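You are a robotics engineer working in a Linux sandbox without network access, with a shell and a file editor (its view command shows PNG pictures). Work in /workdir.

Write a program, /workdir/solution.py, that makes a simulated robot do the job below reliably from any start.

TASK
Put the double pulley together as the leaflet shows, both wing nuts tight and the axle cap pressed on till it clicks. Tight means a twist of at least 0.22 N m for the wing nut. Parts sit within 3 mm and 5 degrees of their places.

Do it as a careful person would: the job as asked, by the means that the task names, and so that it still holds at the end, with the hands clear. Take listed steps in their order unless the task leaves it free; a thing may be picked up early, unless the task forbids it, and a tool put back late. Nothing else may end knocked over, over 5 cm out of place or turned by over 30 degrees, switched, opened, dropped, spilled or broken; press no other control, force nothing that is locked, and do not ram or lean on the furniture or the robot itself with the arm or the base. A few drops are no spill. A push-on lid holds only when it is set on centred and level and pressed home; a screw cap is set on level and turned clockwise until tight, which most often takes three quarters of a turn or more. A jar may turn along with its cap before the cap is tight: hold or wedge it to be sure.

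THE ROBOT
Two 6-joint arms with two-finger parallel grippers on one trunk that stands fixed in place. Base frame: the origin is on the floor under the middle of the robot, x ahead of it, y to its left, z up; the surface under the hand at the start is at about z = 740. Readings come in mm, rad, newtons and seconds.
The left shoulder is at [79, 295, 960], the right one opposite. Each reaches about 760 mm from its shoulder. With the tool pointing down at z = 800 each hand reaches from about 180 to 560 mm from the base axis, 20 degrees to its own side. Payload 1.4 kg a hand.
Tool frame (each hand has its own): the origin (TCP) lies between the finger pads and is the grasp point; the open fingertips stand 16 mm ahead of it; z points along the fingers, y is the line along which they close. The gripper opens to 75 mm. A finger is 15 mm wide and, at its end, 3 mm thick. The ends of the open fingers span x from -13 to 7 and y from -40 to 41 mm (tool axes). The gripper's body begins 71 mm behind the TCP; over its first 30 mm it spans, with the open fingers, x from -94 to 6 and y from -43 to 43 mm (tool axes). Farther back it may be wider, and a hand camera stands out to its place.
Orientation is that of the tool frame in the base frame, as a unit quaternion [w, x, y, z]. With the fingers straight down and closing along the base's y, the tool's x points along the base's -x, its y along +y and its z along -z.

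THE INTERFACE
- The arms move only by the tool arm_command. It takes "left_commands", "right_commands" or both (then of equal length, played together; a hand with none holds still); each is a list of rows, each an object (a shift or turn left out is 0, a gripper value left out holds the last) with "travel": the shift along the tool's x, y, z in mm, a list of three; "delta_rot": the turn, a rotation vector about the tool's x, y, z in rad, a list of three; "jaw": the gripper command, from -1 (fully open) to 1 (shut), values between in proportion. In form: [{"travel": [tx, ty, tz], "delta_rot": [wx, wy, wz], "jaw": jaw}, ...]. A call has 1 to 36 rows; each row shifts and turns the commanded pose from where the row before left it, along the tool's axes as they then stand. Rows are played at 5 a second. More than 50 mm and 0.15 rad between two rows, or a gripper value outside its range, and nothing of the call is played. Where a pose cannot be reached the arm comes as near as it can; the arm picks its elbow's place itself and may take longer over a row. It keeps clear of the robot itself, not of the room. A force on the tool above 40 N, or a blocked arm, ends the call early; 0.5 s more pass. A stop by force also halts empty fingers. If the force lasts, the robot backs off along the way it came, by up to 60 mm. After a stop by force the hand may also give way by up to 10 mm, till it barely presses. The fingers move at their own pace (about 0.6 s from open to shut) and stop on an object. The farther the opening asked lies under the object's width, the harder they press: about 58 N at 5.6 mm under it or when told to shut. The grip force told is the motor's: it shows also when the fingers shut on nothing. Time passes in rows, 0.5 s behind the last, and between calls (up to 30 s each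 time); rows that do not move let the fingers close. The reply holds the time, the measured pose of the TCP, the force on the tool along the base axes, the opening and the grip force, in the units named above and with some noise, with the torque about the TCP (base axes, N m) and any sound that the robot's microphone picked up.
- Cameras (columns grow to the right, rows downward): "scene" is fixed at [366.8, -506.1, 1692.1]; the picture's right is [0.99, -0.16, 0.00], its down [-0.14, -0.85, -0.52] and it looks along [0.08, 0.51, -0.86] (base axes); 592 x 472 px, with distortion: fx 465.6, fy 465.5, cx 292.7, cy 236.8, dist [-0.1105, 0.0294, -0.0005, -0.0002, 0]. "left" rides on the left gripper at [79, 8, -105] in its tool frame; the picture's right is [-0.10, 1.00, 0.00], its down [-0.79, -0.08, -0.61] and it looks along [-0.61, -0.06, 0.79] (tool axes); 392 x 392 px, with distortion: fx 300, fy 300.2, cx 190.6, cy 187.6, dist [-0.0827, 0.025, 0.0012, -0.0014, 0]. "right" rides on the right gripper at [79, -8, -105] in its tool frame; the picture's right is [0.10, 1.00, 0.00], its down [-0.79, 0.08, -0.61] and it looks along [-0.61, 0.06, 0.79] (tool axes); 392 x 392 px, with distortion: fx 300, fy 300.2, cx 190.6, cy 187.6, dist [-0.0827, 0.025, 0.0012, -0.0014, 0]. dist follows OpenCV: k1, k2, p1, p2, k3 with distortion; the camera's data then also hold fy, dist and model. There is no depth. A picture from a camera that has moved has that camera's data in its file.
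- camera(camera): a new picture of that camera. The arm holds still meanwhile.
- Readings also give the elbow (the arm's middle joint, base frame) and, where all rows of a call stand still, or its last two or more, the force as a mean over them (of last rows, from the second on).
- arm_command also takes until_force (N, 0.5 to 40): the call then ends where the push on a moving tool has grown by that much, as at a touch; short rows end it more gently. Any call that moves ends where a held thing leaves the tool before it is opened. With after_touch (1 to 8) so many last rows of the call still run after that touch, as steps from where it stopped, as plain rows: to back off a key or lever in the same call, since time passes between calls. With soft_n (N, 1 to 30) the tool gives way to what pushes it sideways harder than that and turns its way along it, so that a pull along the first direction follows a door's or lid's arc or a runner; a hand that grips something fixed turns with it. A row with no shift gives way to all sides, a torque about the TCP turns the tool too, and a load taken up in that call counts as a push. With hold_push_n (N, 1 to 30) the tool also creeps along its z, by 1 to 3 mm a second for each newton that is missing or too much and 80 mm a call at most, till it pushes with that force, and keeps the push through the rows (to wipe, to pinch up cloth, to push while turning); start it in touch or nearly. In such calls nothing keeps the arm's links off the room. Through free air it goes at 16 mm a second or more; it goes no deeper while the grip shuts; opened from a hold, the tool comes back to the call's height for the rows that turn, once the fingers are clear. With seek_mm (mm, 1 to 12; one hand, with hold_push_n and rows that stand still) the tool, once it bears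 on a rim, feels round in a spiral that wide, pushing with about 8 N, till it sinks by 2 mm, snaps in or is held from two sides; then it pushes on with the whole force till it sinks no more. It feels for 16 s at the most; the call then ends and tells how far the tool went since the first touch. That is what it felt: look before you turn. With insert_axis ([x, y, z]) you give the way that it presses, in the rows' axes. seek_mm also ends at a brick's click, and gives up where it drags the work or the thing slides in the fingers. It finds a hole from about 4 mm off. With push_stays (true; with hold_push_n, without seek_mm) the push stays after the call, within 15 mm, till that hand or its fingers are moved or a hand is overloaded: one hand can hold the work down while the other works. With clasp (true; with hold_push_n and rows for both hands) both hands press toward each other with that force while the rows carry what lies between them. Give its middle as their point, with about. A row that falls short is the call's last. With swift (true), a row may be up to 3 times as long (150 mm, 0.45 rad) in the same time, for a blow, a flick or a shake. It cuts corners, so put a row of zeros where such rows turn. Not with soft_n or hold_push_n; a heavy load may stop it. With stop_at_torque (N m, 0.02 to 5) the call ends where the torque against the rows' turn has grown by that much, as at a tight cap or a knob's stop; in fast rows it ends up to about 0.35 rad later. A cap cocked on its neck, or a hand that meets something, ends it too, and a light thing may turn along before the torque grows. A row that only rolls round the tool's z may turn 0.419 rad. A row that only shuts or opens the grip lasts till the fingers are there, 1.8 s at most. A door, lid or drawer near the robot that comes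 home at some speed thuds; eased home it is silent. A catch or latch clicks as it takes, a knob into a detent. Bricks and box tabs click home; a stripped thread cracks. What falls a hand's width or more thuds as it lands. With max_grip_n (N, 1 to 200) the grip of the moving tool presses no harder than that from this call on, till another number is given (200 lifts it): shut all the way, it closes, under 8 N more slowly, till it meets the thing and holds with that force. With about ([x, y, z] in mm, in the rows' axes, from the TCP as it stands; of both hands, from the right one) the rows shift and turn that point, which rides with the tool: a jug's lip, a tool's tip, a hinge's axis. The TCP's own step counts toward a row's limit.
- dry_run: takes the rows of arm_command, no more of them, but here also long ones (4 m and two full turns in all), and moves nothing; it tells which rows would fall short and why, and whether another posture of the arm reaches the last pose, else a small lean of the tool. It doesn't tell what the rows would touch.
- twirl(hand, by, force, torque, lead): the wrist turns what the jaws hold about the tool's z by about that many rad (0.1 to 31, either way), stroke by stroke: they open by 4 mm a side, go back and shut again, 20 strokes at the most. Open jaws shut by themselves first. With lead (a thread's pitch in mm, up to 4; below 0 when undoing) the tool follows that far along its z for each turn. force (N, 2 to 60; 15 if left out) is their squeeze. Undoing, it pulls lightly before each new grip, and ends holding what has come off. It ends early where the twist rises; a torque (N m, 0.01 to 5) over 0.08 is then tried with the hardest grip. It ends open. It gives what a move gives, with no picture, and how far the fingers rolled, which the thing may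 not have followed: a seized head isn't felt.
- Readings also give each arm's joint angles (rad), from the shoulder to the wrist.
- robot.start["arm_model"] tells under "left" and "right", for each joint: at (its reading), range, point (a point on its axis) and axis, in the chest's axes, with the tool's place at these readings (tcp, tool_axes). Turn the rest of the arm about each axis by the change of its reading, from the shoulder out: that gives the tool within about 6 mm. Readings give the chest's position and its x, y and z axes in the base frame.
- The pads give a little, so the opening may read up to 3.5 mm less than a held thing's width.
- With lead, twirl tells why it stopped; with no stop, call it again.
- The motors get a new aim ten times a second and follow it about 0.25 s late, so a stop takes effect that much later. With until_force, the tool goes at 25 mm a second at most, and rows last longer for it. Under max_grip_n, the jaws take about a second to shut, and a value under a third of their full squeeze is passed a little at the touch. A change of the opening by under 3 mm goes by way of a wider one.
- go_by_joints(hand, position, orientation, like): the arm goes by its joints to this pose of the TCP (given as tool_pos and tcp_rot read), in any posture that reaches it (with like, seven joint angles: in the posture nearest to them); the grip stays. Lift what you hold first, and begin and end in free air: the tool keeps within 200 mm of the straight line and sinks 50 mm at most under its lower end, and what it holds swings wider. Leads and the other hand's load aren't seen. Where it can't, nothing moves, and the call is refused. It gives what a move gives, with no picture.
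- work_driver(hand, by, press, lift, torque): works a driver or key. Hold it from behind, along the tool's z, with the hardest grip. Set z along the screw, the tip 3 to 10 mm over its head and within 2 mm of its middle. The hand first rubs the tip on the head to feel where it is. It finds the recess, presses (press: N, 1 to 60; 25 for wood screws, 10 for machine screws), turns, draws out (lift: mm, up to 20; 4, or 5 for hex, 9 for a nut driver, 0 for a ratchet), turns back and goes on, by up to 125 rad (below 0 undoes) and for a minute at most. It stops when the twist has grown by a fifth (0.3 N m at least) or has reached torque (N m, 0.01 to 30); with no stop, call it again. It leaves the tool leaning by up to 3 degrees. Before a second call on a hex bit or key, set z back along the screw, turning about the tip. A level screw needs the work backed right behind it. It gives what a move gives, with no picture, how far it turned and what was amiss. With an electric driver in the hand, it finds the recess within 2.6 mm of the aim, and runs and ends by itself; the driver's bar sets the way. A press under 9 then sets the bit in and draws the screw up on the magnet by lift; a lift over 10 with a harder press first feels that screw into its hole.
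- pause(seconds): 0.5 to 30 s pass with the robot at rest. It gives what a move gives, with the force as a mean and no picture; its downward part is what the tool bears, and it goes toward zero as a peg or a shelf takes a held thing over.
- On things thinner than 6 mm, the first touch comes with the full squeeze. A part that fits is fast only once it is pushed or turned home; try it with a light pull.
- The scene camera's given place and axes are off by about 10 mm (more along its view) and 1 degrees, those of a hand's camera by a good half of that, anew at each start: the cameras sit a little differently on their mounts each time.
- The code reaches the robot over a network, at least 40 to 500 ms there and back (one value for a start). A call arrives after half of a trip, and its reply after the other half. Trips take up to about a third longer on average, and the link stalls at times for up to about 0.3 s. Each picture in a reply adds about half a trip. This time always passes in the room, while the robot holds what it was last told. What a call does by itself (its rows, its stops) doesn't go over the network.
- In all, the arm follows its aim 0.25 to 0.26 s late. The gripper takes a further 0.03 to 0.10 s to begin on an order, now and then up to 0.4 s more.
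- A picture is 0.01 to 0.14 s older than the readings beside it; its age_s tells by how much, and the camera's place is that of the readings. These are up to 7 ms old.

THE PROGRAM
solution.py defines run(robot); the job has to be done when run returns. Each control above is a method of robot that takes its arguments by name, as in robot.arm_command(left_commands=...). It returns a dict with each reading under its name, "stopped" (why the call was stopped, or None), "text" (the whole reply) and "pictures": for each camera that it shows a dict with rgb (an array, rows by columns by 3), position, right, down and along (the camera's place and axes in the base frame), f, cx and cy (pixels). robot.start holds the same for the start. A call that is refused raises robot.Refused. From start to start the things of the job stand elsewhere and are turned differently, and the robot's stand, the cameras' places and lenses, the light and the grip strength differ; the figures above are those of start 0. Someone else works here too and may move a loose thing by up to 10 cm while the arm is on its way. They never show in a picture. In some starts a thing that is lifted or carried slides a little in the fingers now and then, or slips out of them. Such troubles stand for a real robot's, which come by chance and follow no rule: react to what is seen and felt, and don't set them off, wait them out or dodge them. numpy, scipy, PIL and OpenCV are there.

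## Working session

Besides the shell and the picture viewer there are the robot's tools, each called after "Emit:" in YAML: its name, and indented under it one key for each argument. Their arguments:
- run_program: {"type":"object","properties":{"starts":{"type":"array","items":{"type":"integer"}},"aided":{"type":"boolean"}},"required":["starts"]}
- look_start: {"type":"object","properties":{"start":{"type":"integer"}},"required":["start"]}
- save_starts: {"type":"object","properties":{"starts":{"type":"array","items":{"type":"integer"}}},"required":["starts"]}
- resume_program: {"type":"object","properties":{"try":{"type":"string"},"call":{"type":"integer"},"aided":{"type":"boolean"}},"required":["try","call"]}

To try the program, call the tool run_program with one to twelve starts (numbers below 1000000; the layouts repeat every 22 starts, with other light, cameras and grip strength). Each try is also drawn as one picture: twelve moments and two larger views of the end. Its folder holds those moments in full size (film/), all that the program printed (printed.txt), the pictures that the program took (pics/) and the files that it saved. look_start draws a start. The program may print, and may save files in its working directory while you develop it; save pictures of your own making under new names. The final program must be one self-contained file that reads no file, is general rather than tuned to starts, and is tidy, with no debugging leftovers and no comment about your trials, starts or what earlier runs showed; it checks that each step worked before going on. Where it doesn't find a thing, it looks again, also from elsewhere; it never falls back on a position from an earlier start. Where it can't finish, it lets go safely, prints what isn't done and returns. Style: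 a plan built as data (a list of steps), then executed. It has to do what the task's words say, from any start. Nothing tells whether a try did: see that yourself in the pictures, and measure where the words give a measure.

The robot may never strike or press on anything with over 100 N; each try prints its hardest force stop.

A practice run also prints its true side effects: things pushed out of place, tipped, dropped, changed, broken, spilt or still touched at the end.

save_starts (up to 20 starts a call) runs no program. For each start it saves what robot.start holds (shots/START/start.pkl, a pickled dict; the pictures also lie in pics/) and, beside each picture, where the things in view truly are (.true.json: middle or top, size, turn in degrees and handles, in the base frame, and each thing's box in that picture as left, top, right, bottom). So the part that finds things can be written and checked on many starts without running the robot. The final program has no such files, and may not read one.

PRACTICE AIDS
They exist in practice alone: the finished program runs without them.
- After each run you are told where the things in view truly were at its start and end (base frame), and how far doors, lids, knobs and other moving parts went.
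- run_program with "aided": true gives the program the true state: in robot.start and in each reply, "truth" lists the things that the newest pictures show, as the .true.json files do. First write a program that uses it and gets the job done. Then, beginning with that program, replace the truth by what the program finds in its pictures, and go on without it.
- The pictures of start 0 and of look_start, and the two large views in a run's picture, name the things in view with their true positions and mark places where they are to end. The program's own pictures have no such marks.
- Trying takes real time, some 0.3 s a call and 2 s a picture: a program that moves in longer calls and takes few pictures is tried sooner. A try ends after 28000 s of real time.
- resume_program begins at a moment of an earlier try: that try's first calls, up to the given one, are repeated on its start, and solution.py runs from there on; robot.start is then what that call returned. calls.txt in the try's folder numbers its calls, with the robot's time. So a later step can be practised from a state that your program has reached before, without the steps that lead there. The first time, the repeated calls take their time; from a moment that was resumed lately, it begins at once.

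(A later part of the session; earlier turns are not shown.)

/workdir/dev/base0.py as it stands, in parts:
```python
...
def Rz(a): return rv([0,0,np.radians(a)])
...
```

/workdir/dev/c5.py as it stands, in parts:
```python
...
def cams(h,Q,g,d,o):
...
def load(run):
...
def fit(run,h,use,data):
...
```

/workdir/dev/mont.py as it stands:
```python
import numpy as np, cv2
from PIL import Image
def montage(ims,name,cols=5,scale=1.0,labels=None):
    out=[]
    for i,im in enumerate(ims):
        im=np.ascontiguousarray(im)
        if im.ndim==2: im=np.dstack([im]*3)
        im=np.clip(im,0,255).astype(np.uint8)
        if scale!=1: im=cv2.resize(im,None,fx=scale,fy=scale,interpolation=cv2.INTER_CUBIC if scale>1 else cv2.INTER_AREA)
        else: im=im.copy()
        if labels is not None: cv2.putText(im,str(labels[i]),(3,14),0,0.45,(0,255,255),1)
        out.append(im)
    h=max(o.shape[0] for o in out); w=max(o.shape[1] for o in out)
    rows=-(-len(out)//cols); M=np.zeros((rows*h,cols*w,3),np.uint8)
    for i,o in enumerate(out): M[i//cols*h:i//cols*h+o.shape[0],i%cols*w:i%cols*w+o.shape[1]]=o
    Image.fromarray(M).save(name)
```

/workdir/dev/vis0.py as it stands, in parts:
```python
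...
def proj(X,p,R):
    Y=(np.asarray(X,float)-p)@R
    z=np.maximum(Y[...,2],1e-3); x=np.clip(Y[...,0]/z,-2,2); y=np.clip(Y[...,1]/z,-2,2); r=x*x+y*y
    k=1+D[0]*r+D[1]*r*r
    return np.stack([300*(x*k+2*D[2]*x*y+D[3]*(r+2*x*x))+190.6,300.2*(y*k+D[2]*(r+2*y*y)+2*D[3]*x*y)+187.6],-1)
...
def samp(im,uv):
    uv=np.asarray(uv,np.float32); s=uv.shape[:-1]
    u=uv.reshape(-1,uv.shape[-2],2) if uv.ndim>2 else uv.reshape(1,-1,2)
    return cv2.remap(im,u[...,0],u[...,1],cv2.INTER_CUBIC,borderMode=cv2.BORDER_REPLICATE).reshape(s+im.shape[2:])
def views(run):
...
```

View /workdir/tmp/a.png

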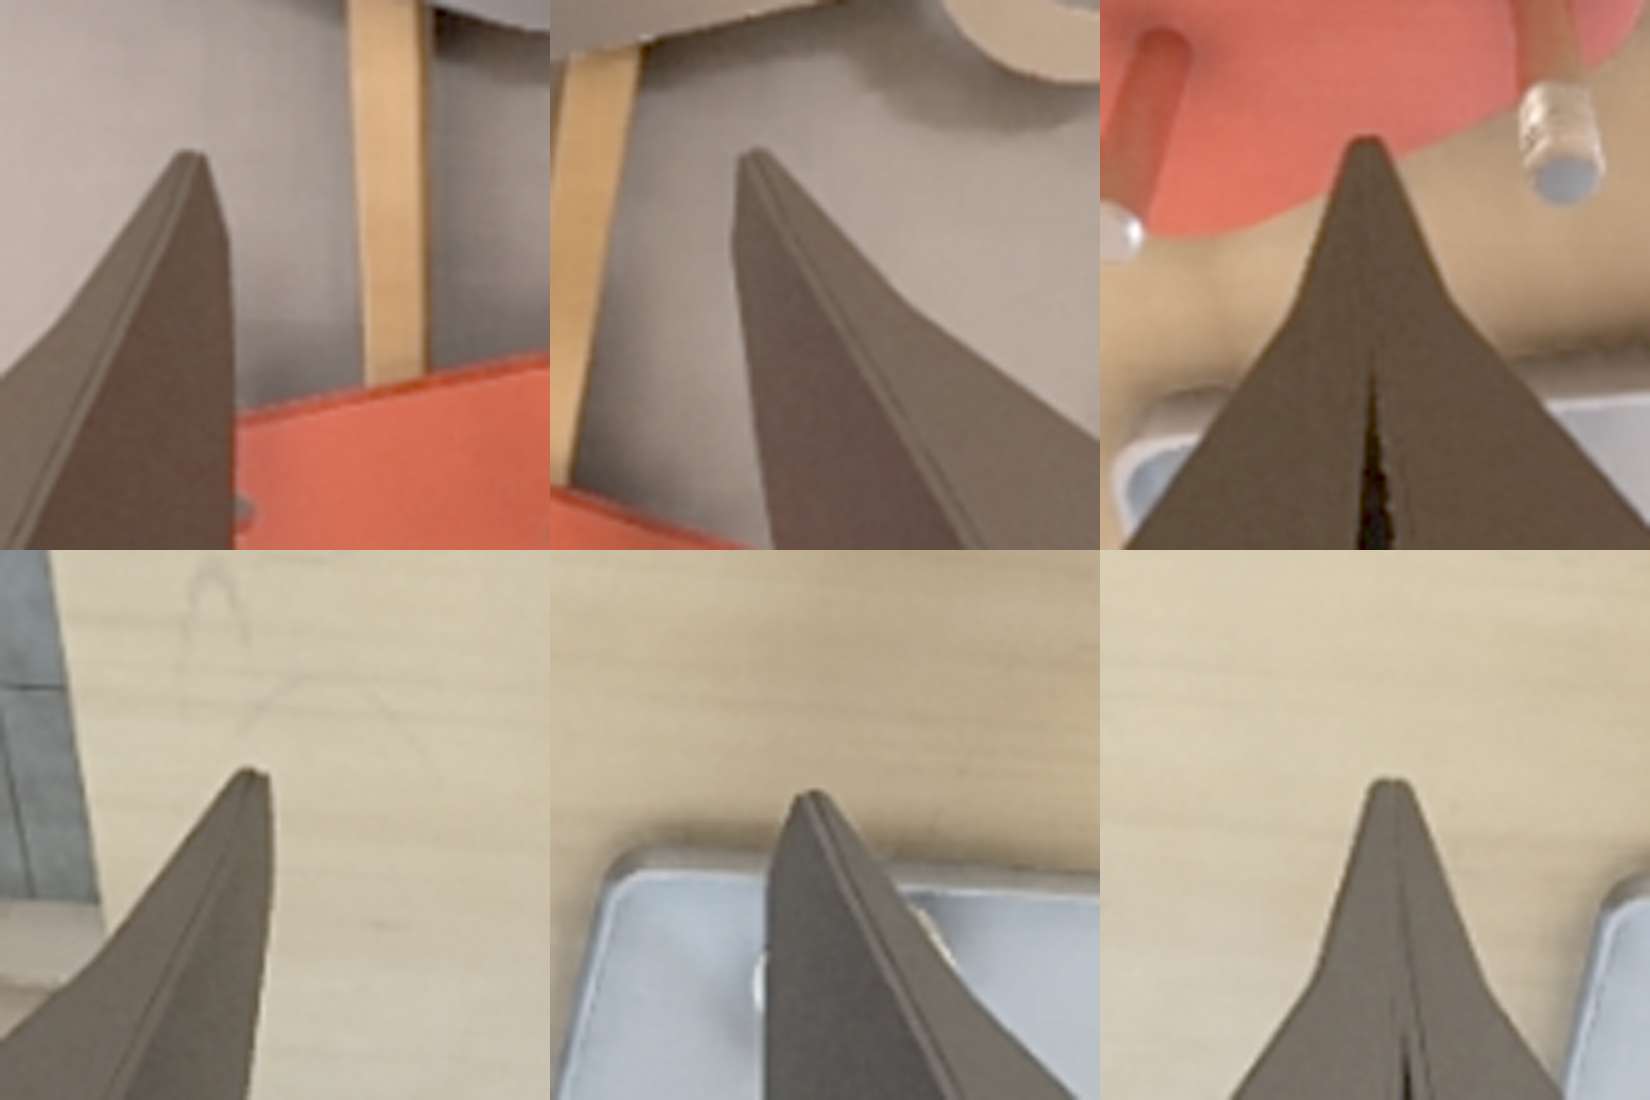

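View /workdir/tmp/b.png

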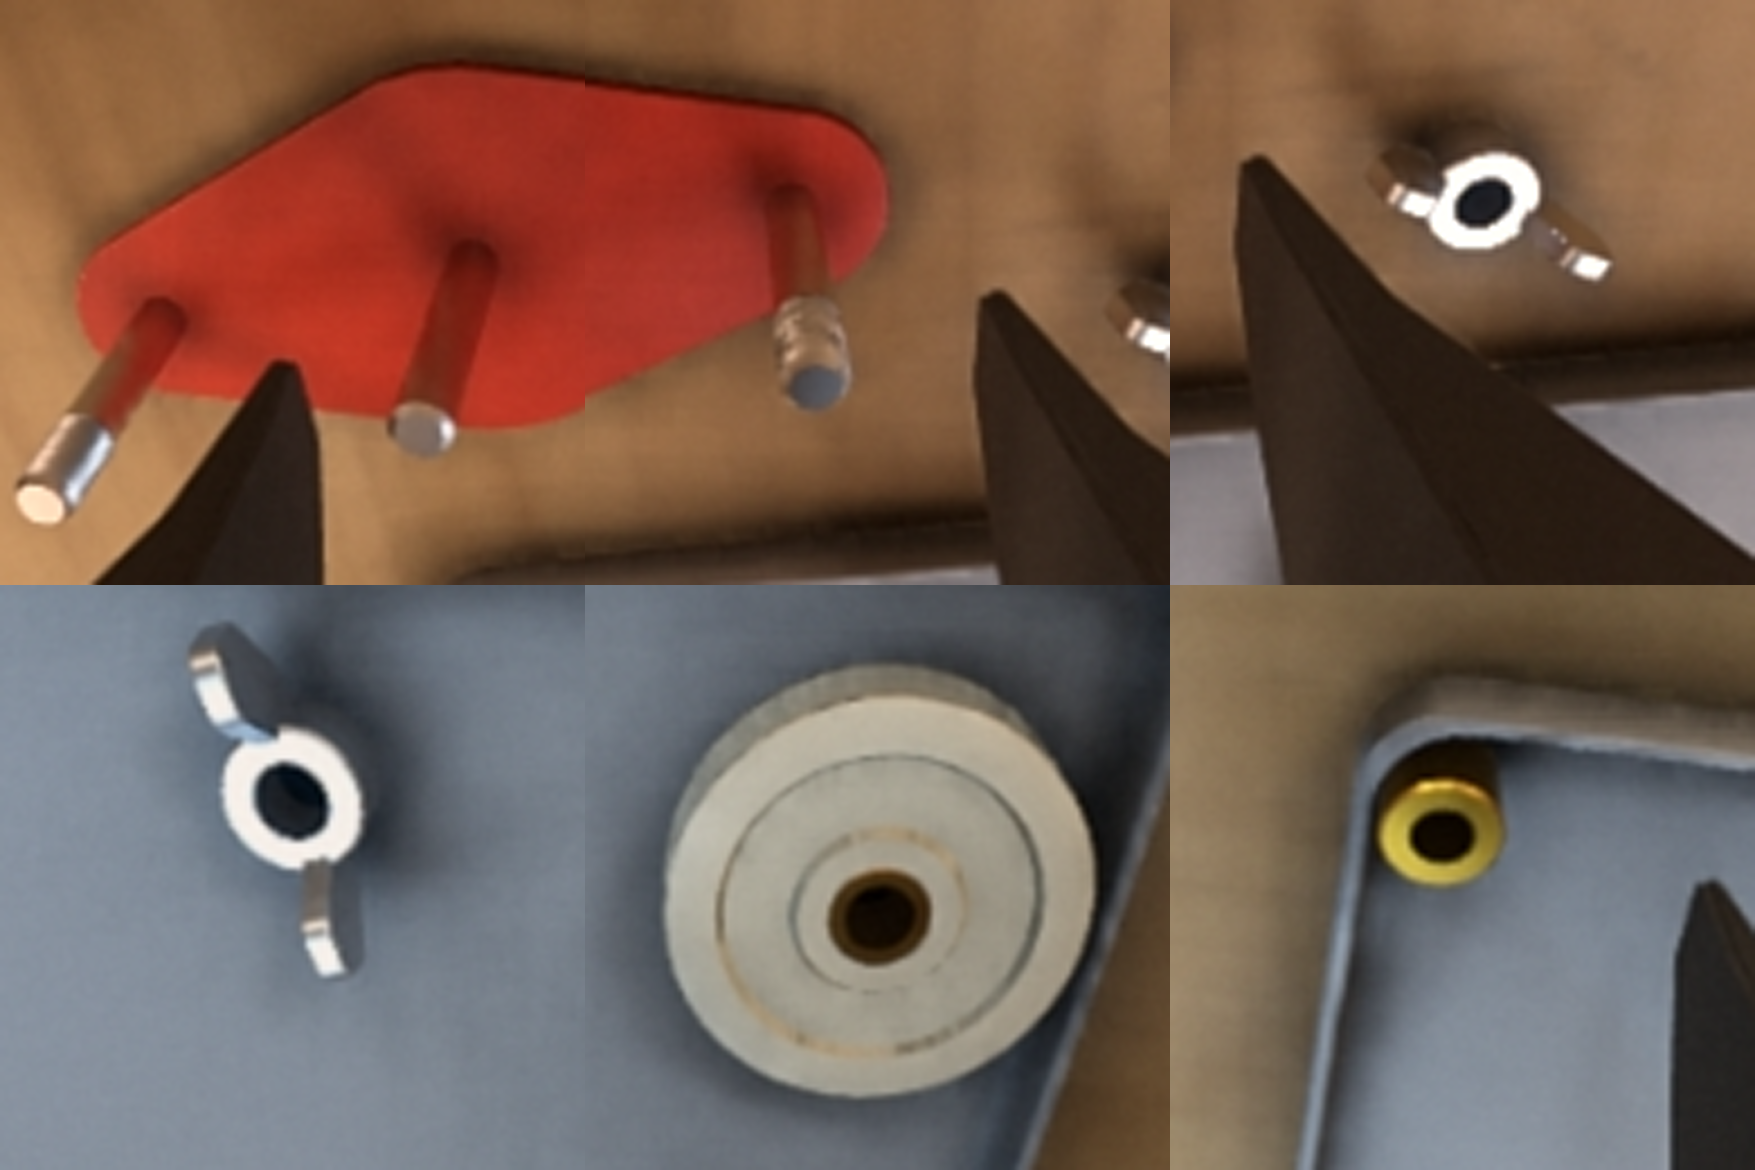

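```bash
cd /workdir; cat > dev/c6.py <<'EOF'
from c5 import *
for run in('005_start1','005_start16','005_start8'):
    data=load(run); s,V2=views(run); V=data[3]; out={}
    for h in('right','left'):
        o,e,O,P=fit(run,h,['dq','mp','mr','d','g','bt'],data); out[h]=o
        print(np.c_[P,P-data[0]][[k for k in range(len(P)) if sum(x[1]==k for x in O)>2]][:,2:].T)
        for v,w in zip(V,V2):
            if v['h']==h:
                p,R,t,tR=cams(h,v['myq'][None],v['g'][None],v['dir'][None],o); w['p0'],w['R0']=w['p'],w['R']; w['p'],w['R']=p[0],R[0]
    pickle.dump((s['truth'],out,V2),open(f'tmp/cal_{run}.pkl','wb'))
EOF
python3 dev/c6.py
cat > dev/z2.py <<'EOF'
from vis0 import *
def ortho(v,c,yaw,z,hx,hy,s):
    xs=np.arange(-hx,hx+1e-6,1/s); ys=np.arange(hy,-hy-1e-6,-1/s); X,Y=np.meshgrid(xs,ys)
    G=np.stack([X,Y,0*X],-1)@Rz(yaw).T+[c[0],c[1],z]
    return samp(v['rgb'],proj(G,v['p'],v['R']))
def best(V,c,n=3):
    sc=[]
    for v in V:
        uv=proj(np.array(c),v['p'],v['R']); d=np.linalg.norm(v['p']-c)
        sc.append(d if (110<uv[0]<280 and 50<uv[1]<150 and v['w']>70) else 1e9)
    return [V[i] for i in np.argsort(sc)[:n] if sc[i]<1e8]
def grid(im,hx,hy,s):
    im=im.copy()
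    for x in range(-int(hx)//10*10,int(hx)+1,10): cv2.line(im,(int((x+hx)*s),0),(int((x+hx)*s),12 if x else 2000),(0,255,0),1)
    for y in range(-int(hy)//10*10,int(hy)+1,10): cv2.line(im,(0,int((hy-y)*s)),(12 if y else 3000,int((hy-y)*s)),(0,255,0),1)
    return im
if __name__=='__main__':
  ims=[]
  for run in('005_start1','005_start16','005_start8'):
    T,o,V=pickle.load(open(f'tmp/cal_{run}.pkl','rb')); T={t['name']:t for t in T}
    for n,z in(('eye plate',762),('pulley frame',744)):
        t=T[n]
        for v in best(V,[*t['centre'][:2],z],1): ims.append(grid(ortho(v,t['centre'],t['yaw'],z,100,40,4.5),100,40,4.5))
  montage(ims,'tmp/a.png',2)
EOF
python3 dev/z2.py
```

```text
005_start1 r med 0.53 p90 1.18 cost 262 dq[-0.4  -0.02  0.06  4.38  1.69 -0.45] mp[-4.77  1.63  4.67] mr[-0.12  0.17 -0.13] d[-0.11 -0.08 -0.03 -0.02 -0.03  0.05] g[ 0.    0.07 -0.17  0.9   0.8   0.  ] bt[16.39 -2.3  -2.75] tcp err [ 1.68 -5.43 -2.29] [1.46 5.01 2.11]
[[754.   754.24 753.31 756.5  754.26 757.75 748.79]
 [ -0.09   0.28   0.27   0.04  -0.58  -0.03   0.04]
 [  0.07   0.59  -0.01  -0.22   0.17  -0.42  -0.41]
 [  1.     0.24  -0.69  -0.5    0.26  -0.25  -3.21]]
005_start1 l med 0.56 p90 1.19 cost 177 dq[-0.08 -0.62  0.82  4.46 -1.49 -1.69] mp[-4.29 -3.54 -1.51] mr[-0.52 -0.07  0.01] d[-0.12  0.06  0.11 -0.   -0.08 -0.14] g[ 0.    0.13 -0.18  0.57  0.37  0.  ] bt[21.49  8.51 -3.67] tcp err [ 2.44  6.75 -5.17] [1.94 6.71 2.94]
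[[753.47 761.8  761.63 761.71 762.16 762.   761.72 754.3  754.23]
 [  0.06  -0.38  -0.62  -1.01   0.62   0.53   0.44   0.28  -0.23]
 [ -0.21  -0.58  -0.76  -0.5    1.01   0.82   0.73   0.14  -0.18]
 [  0.47  -0.2   -0.37  -0.29   0.16   0.    -0.28   0.3    0.23]]
005_start16 r med 0.44 p90 1.02 cost 136 dq[-0.04 -1.52  1.07  0.86 -0.07  0.35] mp[ 0.34 -2.36  4.55] mr[-0.18  0.79  0.18] d[-0.11 -0.04 -0.   -0.01 -0.01  0.04] g[ 0.    0.1  -0.02  0.12  0.44  0.  ] bt[ 9.12 -0.21 -4.18] tcp err [ 1.98 -2.13 -4.19] [1.26 2.36 0.7 ]
[[754.22 757.09 757.78 754.01 750.82]
 [ -0.15   0.08  -0.04  -0.09   0.26]
 [  0.26  -0.28  -0.25   0.23  -0.08]
 [  0.22   0.09  -0.22   0.01  -1.18]]
005_start16 l med 0.44 p90 0.87 cost 198 dq[ 0.54 -1.09  1.04  1.41 -0.78 -3.85] mp[-2.54 -1.25 -6.06] mr[-0.75 -0.59 -0.36] d[-0.09 -0.03 -0.   -0.03 -0.04 -0.02] g[ 0.    0.08 -0.12  0.38  0.14  0.  ] bt[10.02  0.85 -5.14] tcp err [ 2.54  2.2  -4.37] [2.4  2.8  0.86]
[[752.63 761.9  761.6  761.71 762.15 762.09 761.99 753.88 755.06 752.12 751.54]
 [ -0.14  -0.32  -0.1   -0.53   0.38   0.18  -0.09  -0.16   0.13   0.27   0.05]
 [ -0.06  -0.05  -0.35  -0.5    0.9    0.67   0.53   0.02  -0.12  -0.2   -0.05]
 [ -0.37  -0.1   -0.4   -0.29   0.15   0.09  -0.01  -0.12   1.06   0.12  -0.46]]
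005_start8 r med 0.48 p90 1.20 cost 210 dq[-0.64 -0.12 -0.13 -3.1   2.46 -3.01] mp[ 0.08  3.68 -3.86] mr[-0.29 -0.41 -0.56] d[-0.09 -0.06 -0.04 -0.01 -0.02 -0.  ] g[ 0.    0.07 -0.25  0.31  0.11  0.  ] bt[-18.26  -2.07  -3.95] tcp err [-0.73  3.42 -2.13] [2.75 3.84 3.02]
[[753.12 754.03 753.87 753.99 758.07 751.99]
 [  0.01  -0.02   0.25  -0.07  -0.08   0.11]
 [  0.03   0.36   0.55  -0.16  -0.31  -0.22]
 [  0.12   0.03  -0.13  -0.01   0.07  -0.01]]
005_start8 l med 0.40 p90 0.90 cost 201 dq[-0.65 -1.68  1.21  2.52  1.33  1.51] mp[-5.62  4.37  2.27] mr[ 0.17 -0.1  -0.11] d[-0.11 -0.05 -0.01 -0.03 -0.04 -0.03] g[ 0.    0.13 -0.15  0.5   0.25  0.  ] bt[12.91 -0.99 -7.45] tcp err [ 1.65  2.36 -5.22] [1.83 4.09 1.68]
[[761.76 761.4  761.63 761.88 761.77 761.71 754.27 754.3  755.31 751.25]
 [ -0.48  -0.38  -0.25  -0.06   0.25   0.34  -0.16   0.16  -0.08   0.25]
 [ -0.53  -0.53  -0.36   0.76   0.75   0.75  -0.24   0.05   0.06  -0.16]
 [ -0.24  -0.6   -0.37  -0.12  -0.23  -0.29   0.27   0.3    1.31  -0.75]]
```

View /workdir/tmp/a.png

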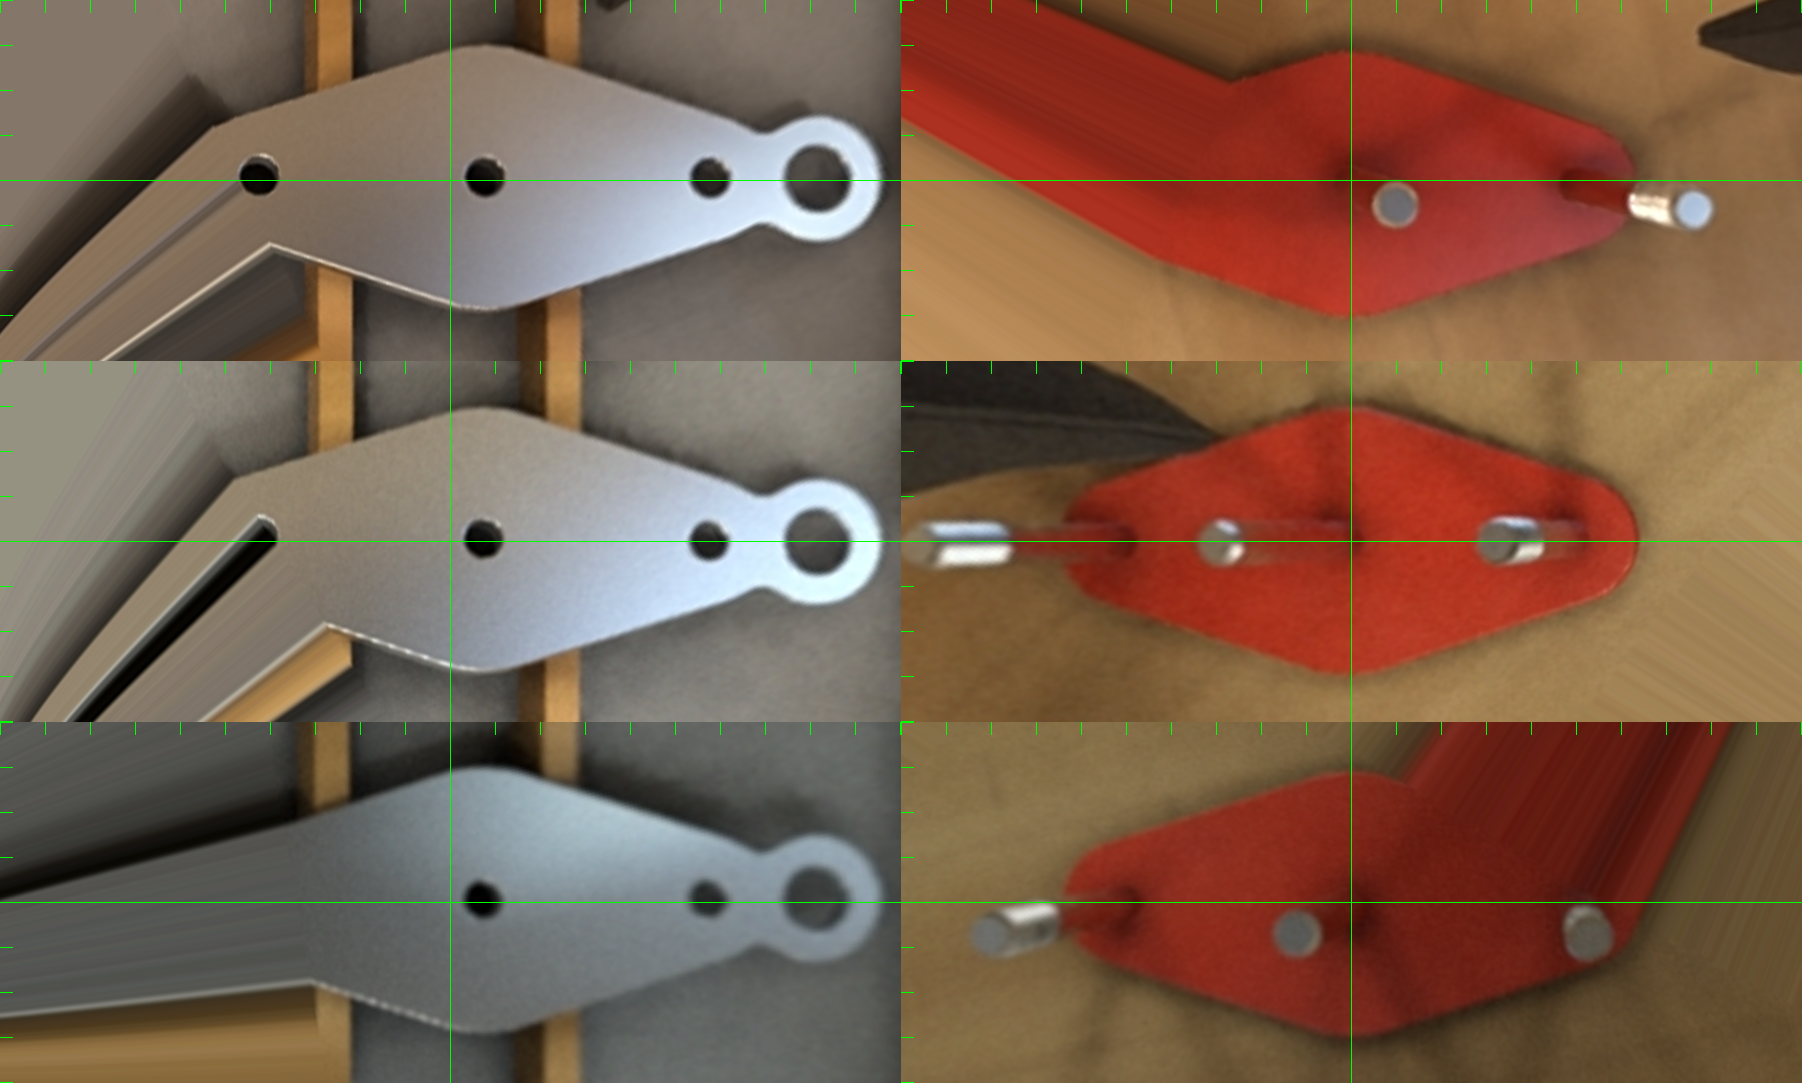

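```bash
cd /workdir; ls -la . dev tmp runs; cat dev/base0.py
```

```text
.:
total 40
drwxr-xr-x  8 agent agent 4096 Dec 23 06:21 .
drwxr-xr-x 22 root  root  4096 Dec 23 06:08 ..
drwxr-xr-x  2 agent agent 4096 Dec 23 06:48 dev
drwxr-xr-x  2 agent agent 4096 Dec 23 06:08 pics
drwxr-xr-x  7 agent agent 4096 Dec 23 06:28 runs
drwxr-xr-x 42 agent agent 4096 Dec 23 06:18 shots
-rw-r--r--  1 agent agent 4247 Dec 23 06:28 solution.py
drwxr-xr-x  3 agent agent 4096 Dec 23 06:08 start0
drwxr-xr-x  2 agent agent 4096 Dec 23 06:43 tmp

dev:
total 68
drwxr-xr-x 2 agent agent 4096 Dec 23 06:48 .
drwxr-xr-x 8 agent agent 4096 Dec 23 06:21 ..
-rw-r--r-- 1 agent agent 2771 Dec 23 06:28 base0.py
-rw-r--r-- 1 agent agent 1385 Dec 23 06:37 c1.py
-rw-r--r-- 1 agent agent 3453 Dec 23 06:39 c2.py
-rw-r--r-- 1 agent agent 1148 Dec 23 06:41 c3.py
-rw-r--r-- 1 agent agent 1535 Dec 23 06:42 c4.py
-rw-r--r-- 1 agent agent 3250 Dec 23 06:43 c5.py
-rw-r--r-- 1 agent agent  585 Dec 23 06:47 c6.py
-rw-r--r-- 1 agent agent 1920 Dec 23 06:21 e1.py
-rw-r--r-- 1 agent agent 1476 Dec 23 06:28 e2.py
-rw-r--r-- 1 agent agent 1597 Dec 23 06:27 k1.py
-rw-r--r-- 1 agent agent  834 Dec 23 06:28 k2.py
-rw-r--r-- 1 agent agent  795 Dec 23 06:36 mont.py
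-rw-r--r-- 1 agent agent 3183 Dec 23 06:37 vis0.py
-rw-r--r-- 1 agent agent  537 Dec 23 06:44 z1.py
-rw-r--r-- 1 agent agent 1195 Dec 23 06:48 z2.py

runs:
total 28
drwxr-xr-x 7 agent agent 4096 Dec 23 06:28 .
drwxr-xr-x 8 agent agent 4096 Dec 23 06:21 ..
drwxr-xr-x 3 agent agent 4096 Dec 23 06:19 003_start4
drwxr-xr-x 4 agent agent 4096 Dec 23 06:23 004_start0
drwxr-xr-x 4 agent agent 4096 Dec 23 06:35 005_start1
drwxr-xr-x 4 agent agent 4096 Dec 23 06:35 005_start16
drwxr-xr-x 4 agent agent 4096 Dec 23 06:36 005_start8

tmp:
total 152096
drwxr-xr-x 2 agent agent     4096 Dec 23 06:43 .
drwxr-xr-x 8 agent agent     4096 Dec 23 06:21 ..
-rw-r--r-- 1 agent agent  1357372 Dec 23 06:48 a.png
-rw-r--r-- 1 agent agent  1178730 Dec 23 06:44 b.png
-rw-r--r-- 1 agent agent 45851402 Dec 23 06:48 cal_005_start1.pkl
-rw-r--r-- 1 agent agent 45848279 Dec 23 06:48 cal_005_start16.pkl
-rw-r--r-- 1 agent agent 45851340 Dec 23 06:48 cal_005_start8.pkl
-rw-r--r-- 1 agent agent  2846250 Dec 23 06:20 h.png
-rw-r--r-- 1 agent agent  1279854 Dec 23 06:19 leaf.png
-rw-r--r-- 1 agent agent  2368949 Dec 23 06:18 m0.png
-rw-r--r-- 1 agent agent  2407093 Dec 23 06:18 m1.png
-rw-r--r-- 1 agent agent  2394423 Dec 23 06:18 m2.png
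-rw-r--r-- 1 agent agent  2282876 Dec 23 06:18 m3.png
-rw-r--r-- 1 agent agent   681498 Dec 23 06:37 obs_005_start1.pkl
-rw-r--r-- 1 agent agent   680319 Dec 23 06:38 obs_005_start16.pkl
-rw-r--r-- 1 agent agent   678358 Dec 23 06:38 obs_005_start8.pkl
import pickle, time, os
import numpy as np, cv2
from scipy.spatial.transform import Rotation as Rot
np.set_printoptions(precision=2,suppress=True,linewidth=200)
def qR(q): return Rot.from_quat([*q[1:],q[0]]).as_matrix()
def rv(v): return Rot.from_rotvec(v).as_matrix()
def lg(R): return Rot.from_matrix(R).as_rotvec()
DOWN=np.diag([-1.,1,-1])
def Rz(a): return rv([0,0,np.radians(a)])
def Ry(a): return rv([0,np.radians(a),0])
def Rx(a): return rv([np.radians(a),0,0])
LOG=[]
class B:
    def __init__(s,robot):
        s.r=robot; s.last=robot.start
        s.cmd={h:s.pose(h) for h in ('left','right')}
        LOG.append(('start',None,robot.start))
    def pose(s,h): return np.array(s.last[h+'_tool_pos']),qR(s.last[h+'_tcp_rot'])
    def call(s,name,**k):
        t=time.time()
        r=getattr(s.r,name)(**k)
        LOG.append((name,k,r))
        if 'left_tool_pos' in r: s.last=r
        return r
    def rows(s,h,p,R,step=30,ang=0.12,jaw=None,frm=None):
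        p0,R0=frm or s.cmd[h]
        w=lg(R0.T@R); d=np.array(p)-p0
        n=max(1,int(np.ceil(max(np.linalg.norm(d)/step,np.linalg.norm(w)/ang))))
        out=[]
        for i in range(n):
            Ri=R0@rv(w*i/n)
            row={'travel':(Ri.T@d/n).tolist(),'delta_rot':(w/n).tolist()}
            if jaw is not None: row['jaw']=jaw
            out.append(row)
        return out
    def move(s,h,p,R,step=30,jaw=None,frm=None,**k):
        rows=s.rows(h,p,R,step,jaw=jaw,frm=frm)
        r=s.call('arm_command',**{h+'_commands':rows},**k)
        s.cmd[h]=(np.array(p,float),R)
        pm,Rm=s.pose(h)
        print(h,'to',np.array(p),'err',pm-p,'deg',np.degrees(lg(Rm@R.T)),'F',r[h+'_force'],'stop',r['stopped'],'t',r['time'],list(r.get('pictures',{})))
        return r
def save(name='log.pkl'):
    pickle.dump(LOG,open(name,'wb'))
BASE={'left':np.array([60.,300,960]),'right':np.array([60.,-300,960])}
def ori(heading,pitch=0): return Rz(heading)@Ry(-pitch)@DOWN
def ik(h,p,R):
    """angles (yaw, shoulder, elbow, wrist pitch, wrist side, roll) or None"""
    W=np.array(p)-166.3*R[:,2]-44*R[:,0]-BASE[h]
    yaw=np.arctan2(W[1],W[0]); A=rv([0,0,yaw]); w=A.T@W; Rl=A.T@R
    z=Rl[:,2]; a=np.arctan2(z[0],-z[2]); b=np.arcsin(z[1])
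    r=w[0]-74*np.sin(a)-20; u=w[2]+74*np.cos(a)
    l1,l2=264.,np.hypot(245,60); c=(r*r+u*u-l1*l1-l2*l2)/(2*l1*l2)
    if abs(c)>1: return None
    e=np.arccos(c); q2=np.arctan2(r,u)-np.arctan2(l2*np.sin(e),l1+l2*c); q3=e+np.arctan2(60,245)
    q4=np.pi-a-q2-q3
    M=(rv([0,-a,0])@rv([b,0,0])@DOWN).T@Rl
    return np.array([yaw,q2,q3,q4,b,np.arctan2(M[1,0],M[0,0])])
LO=np.array([-2.5,-1.53,0.3,-1.535,-1.53,-2.059]); HI=np.array([2.5,2.05,3.05,1.535,1.53,2.059])
def margin(h,p,R):
    q=ik(h,p,R)
    return -1 if q is None else min((q-LO).min(),(HI-q).min())
```

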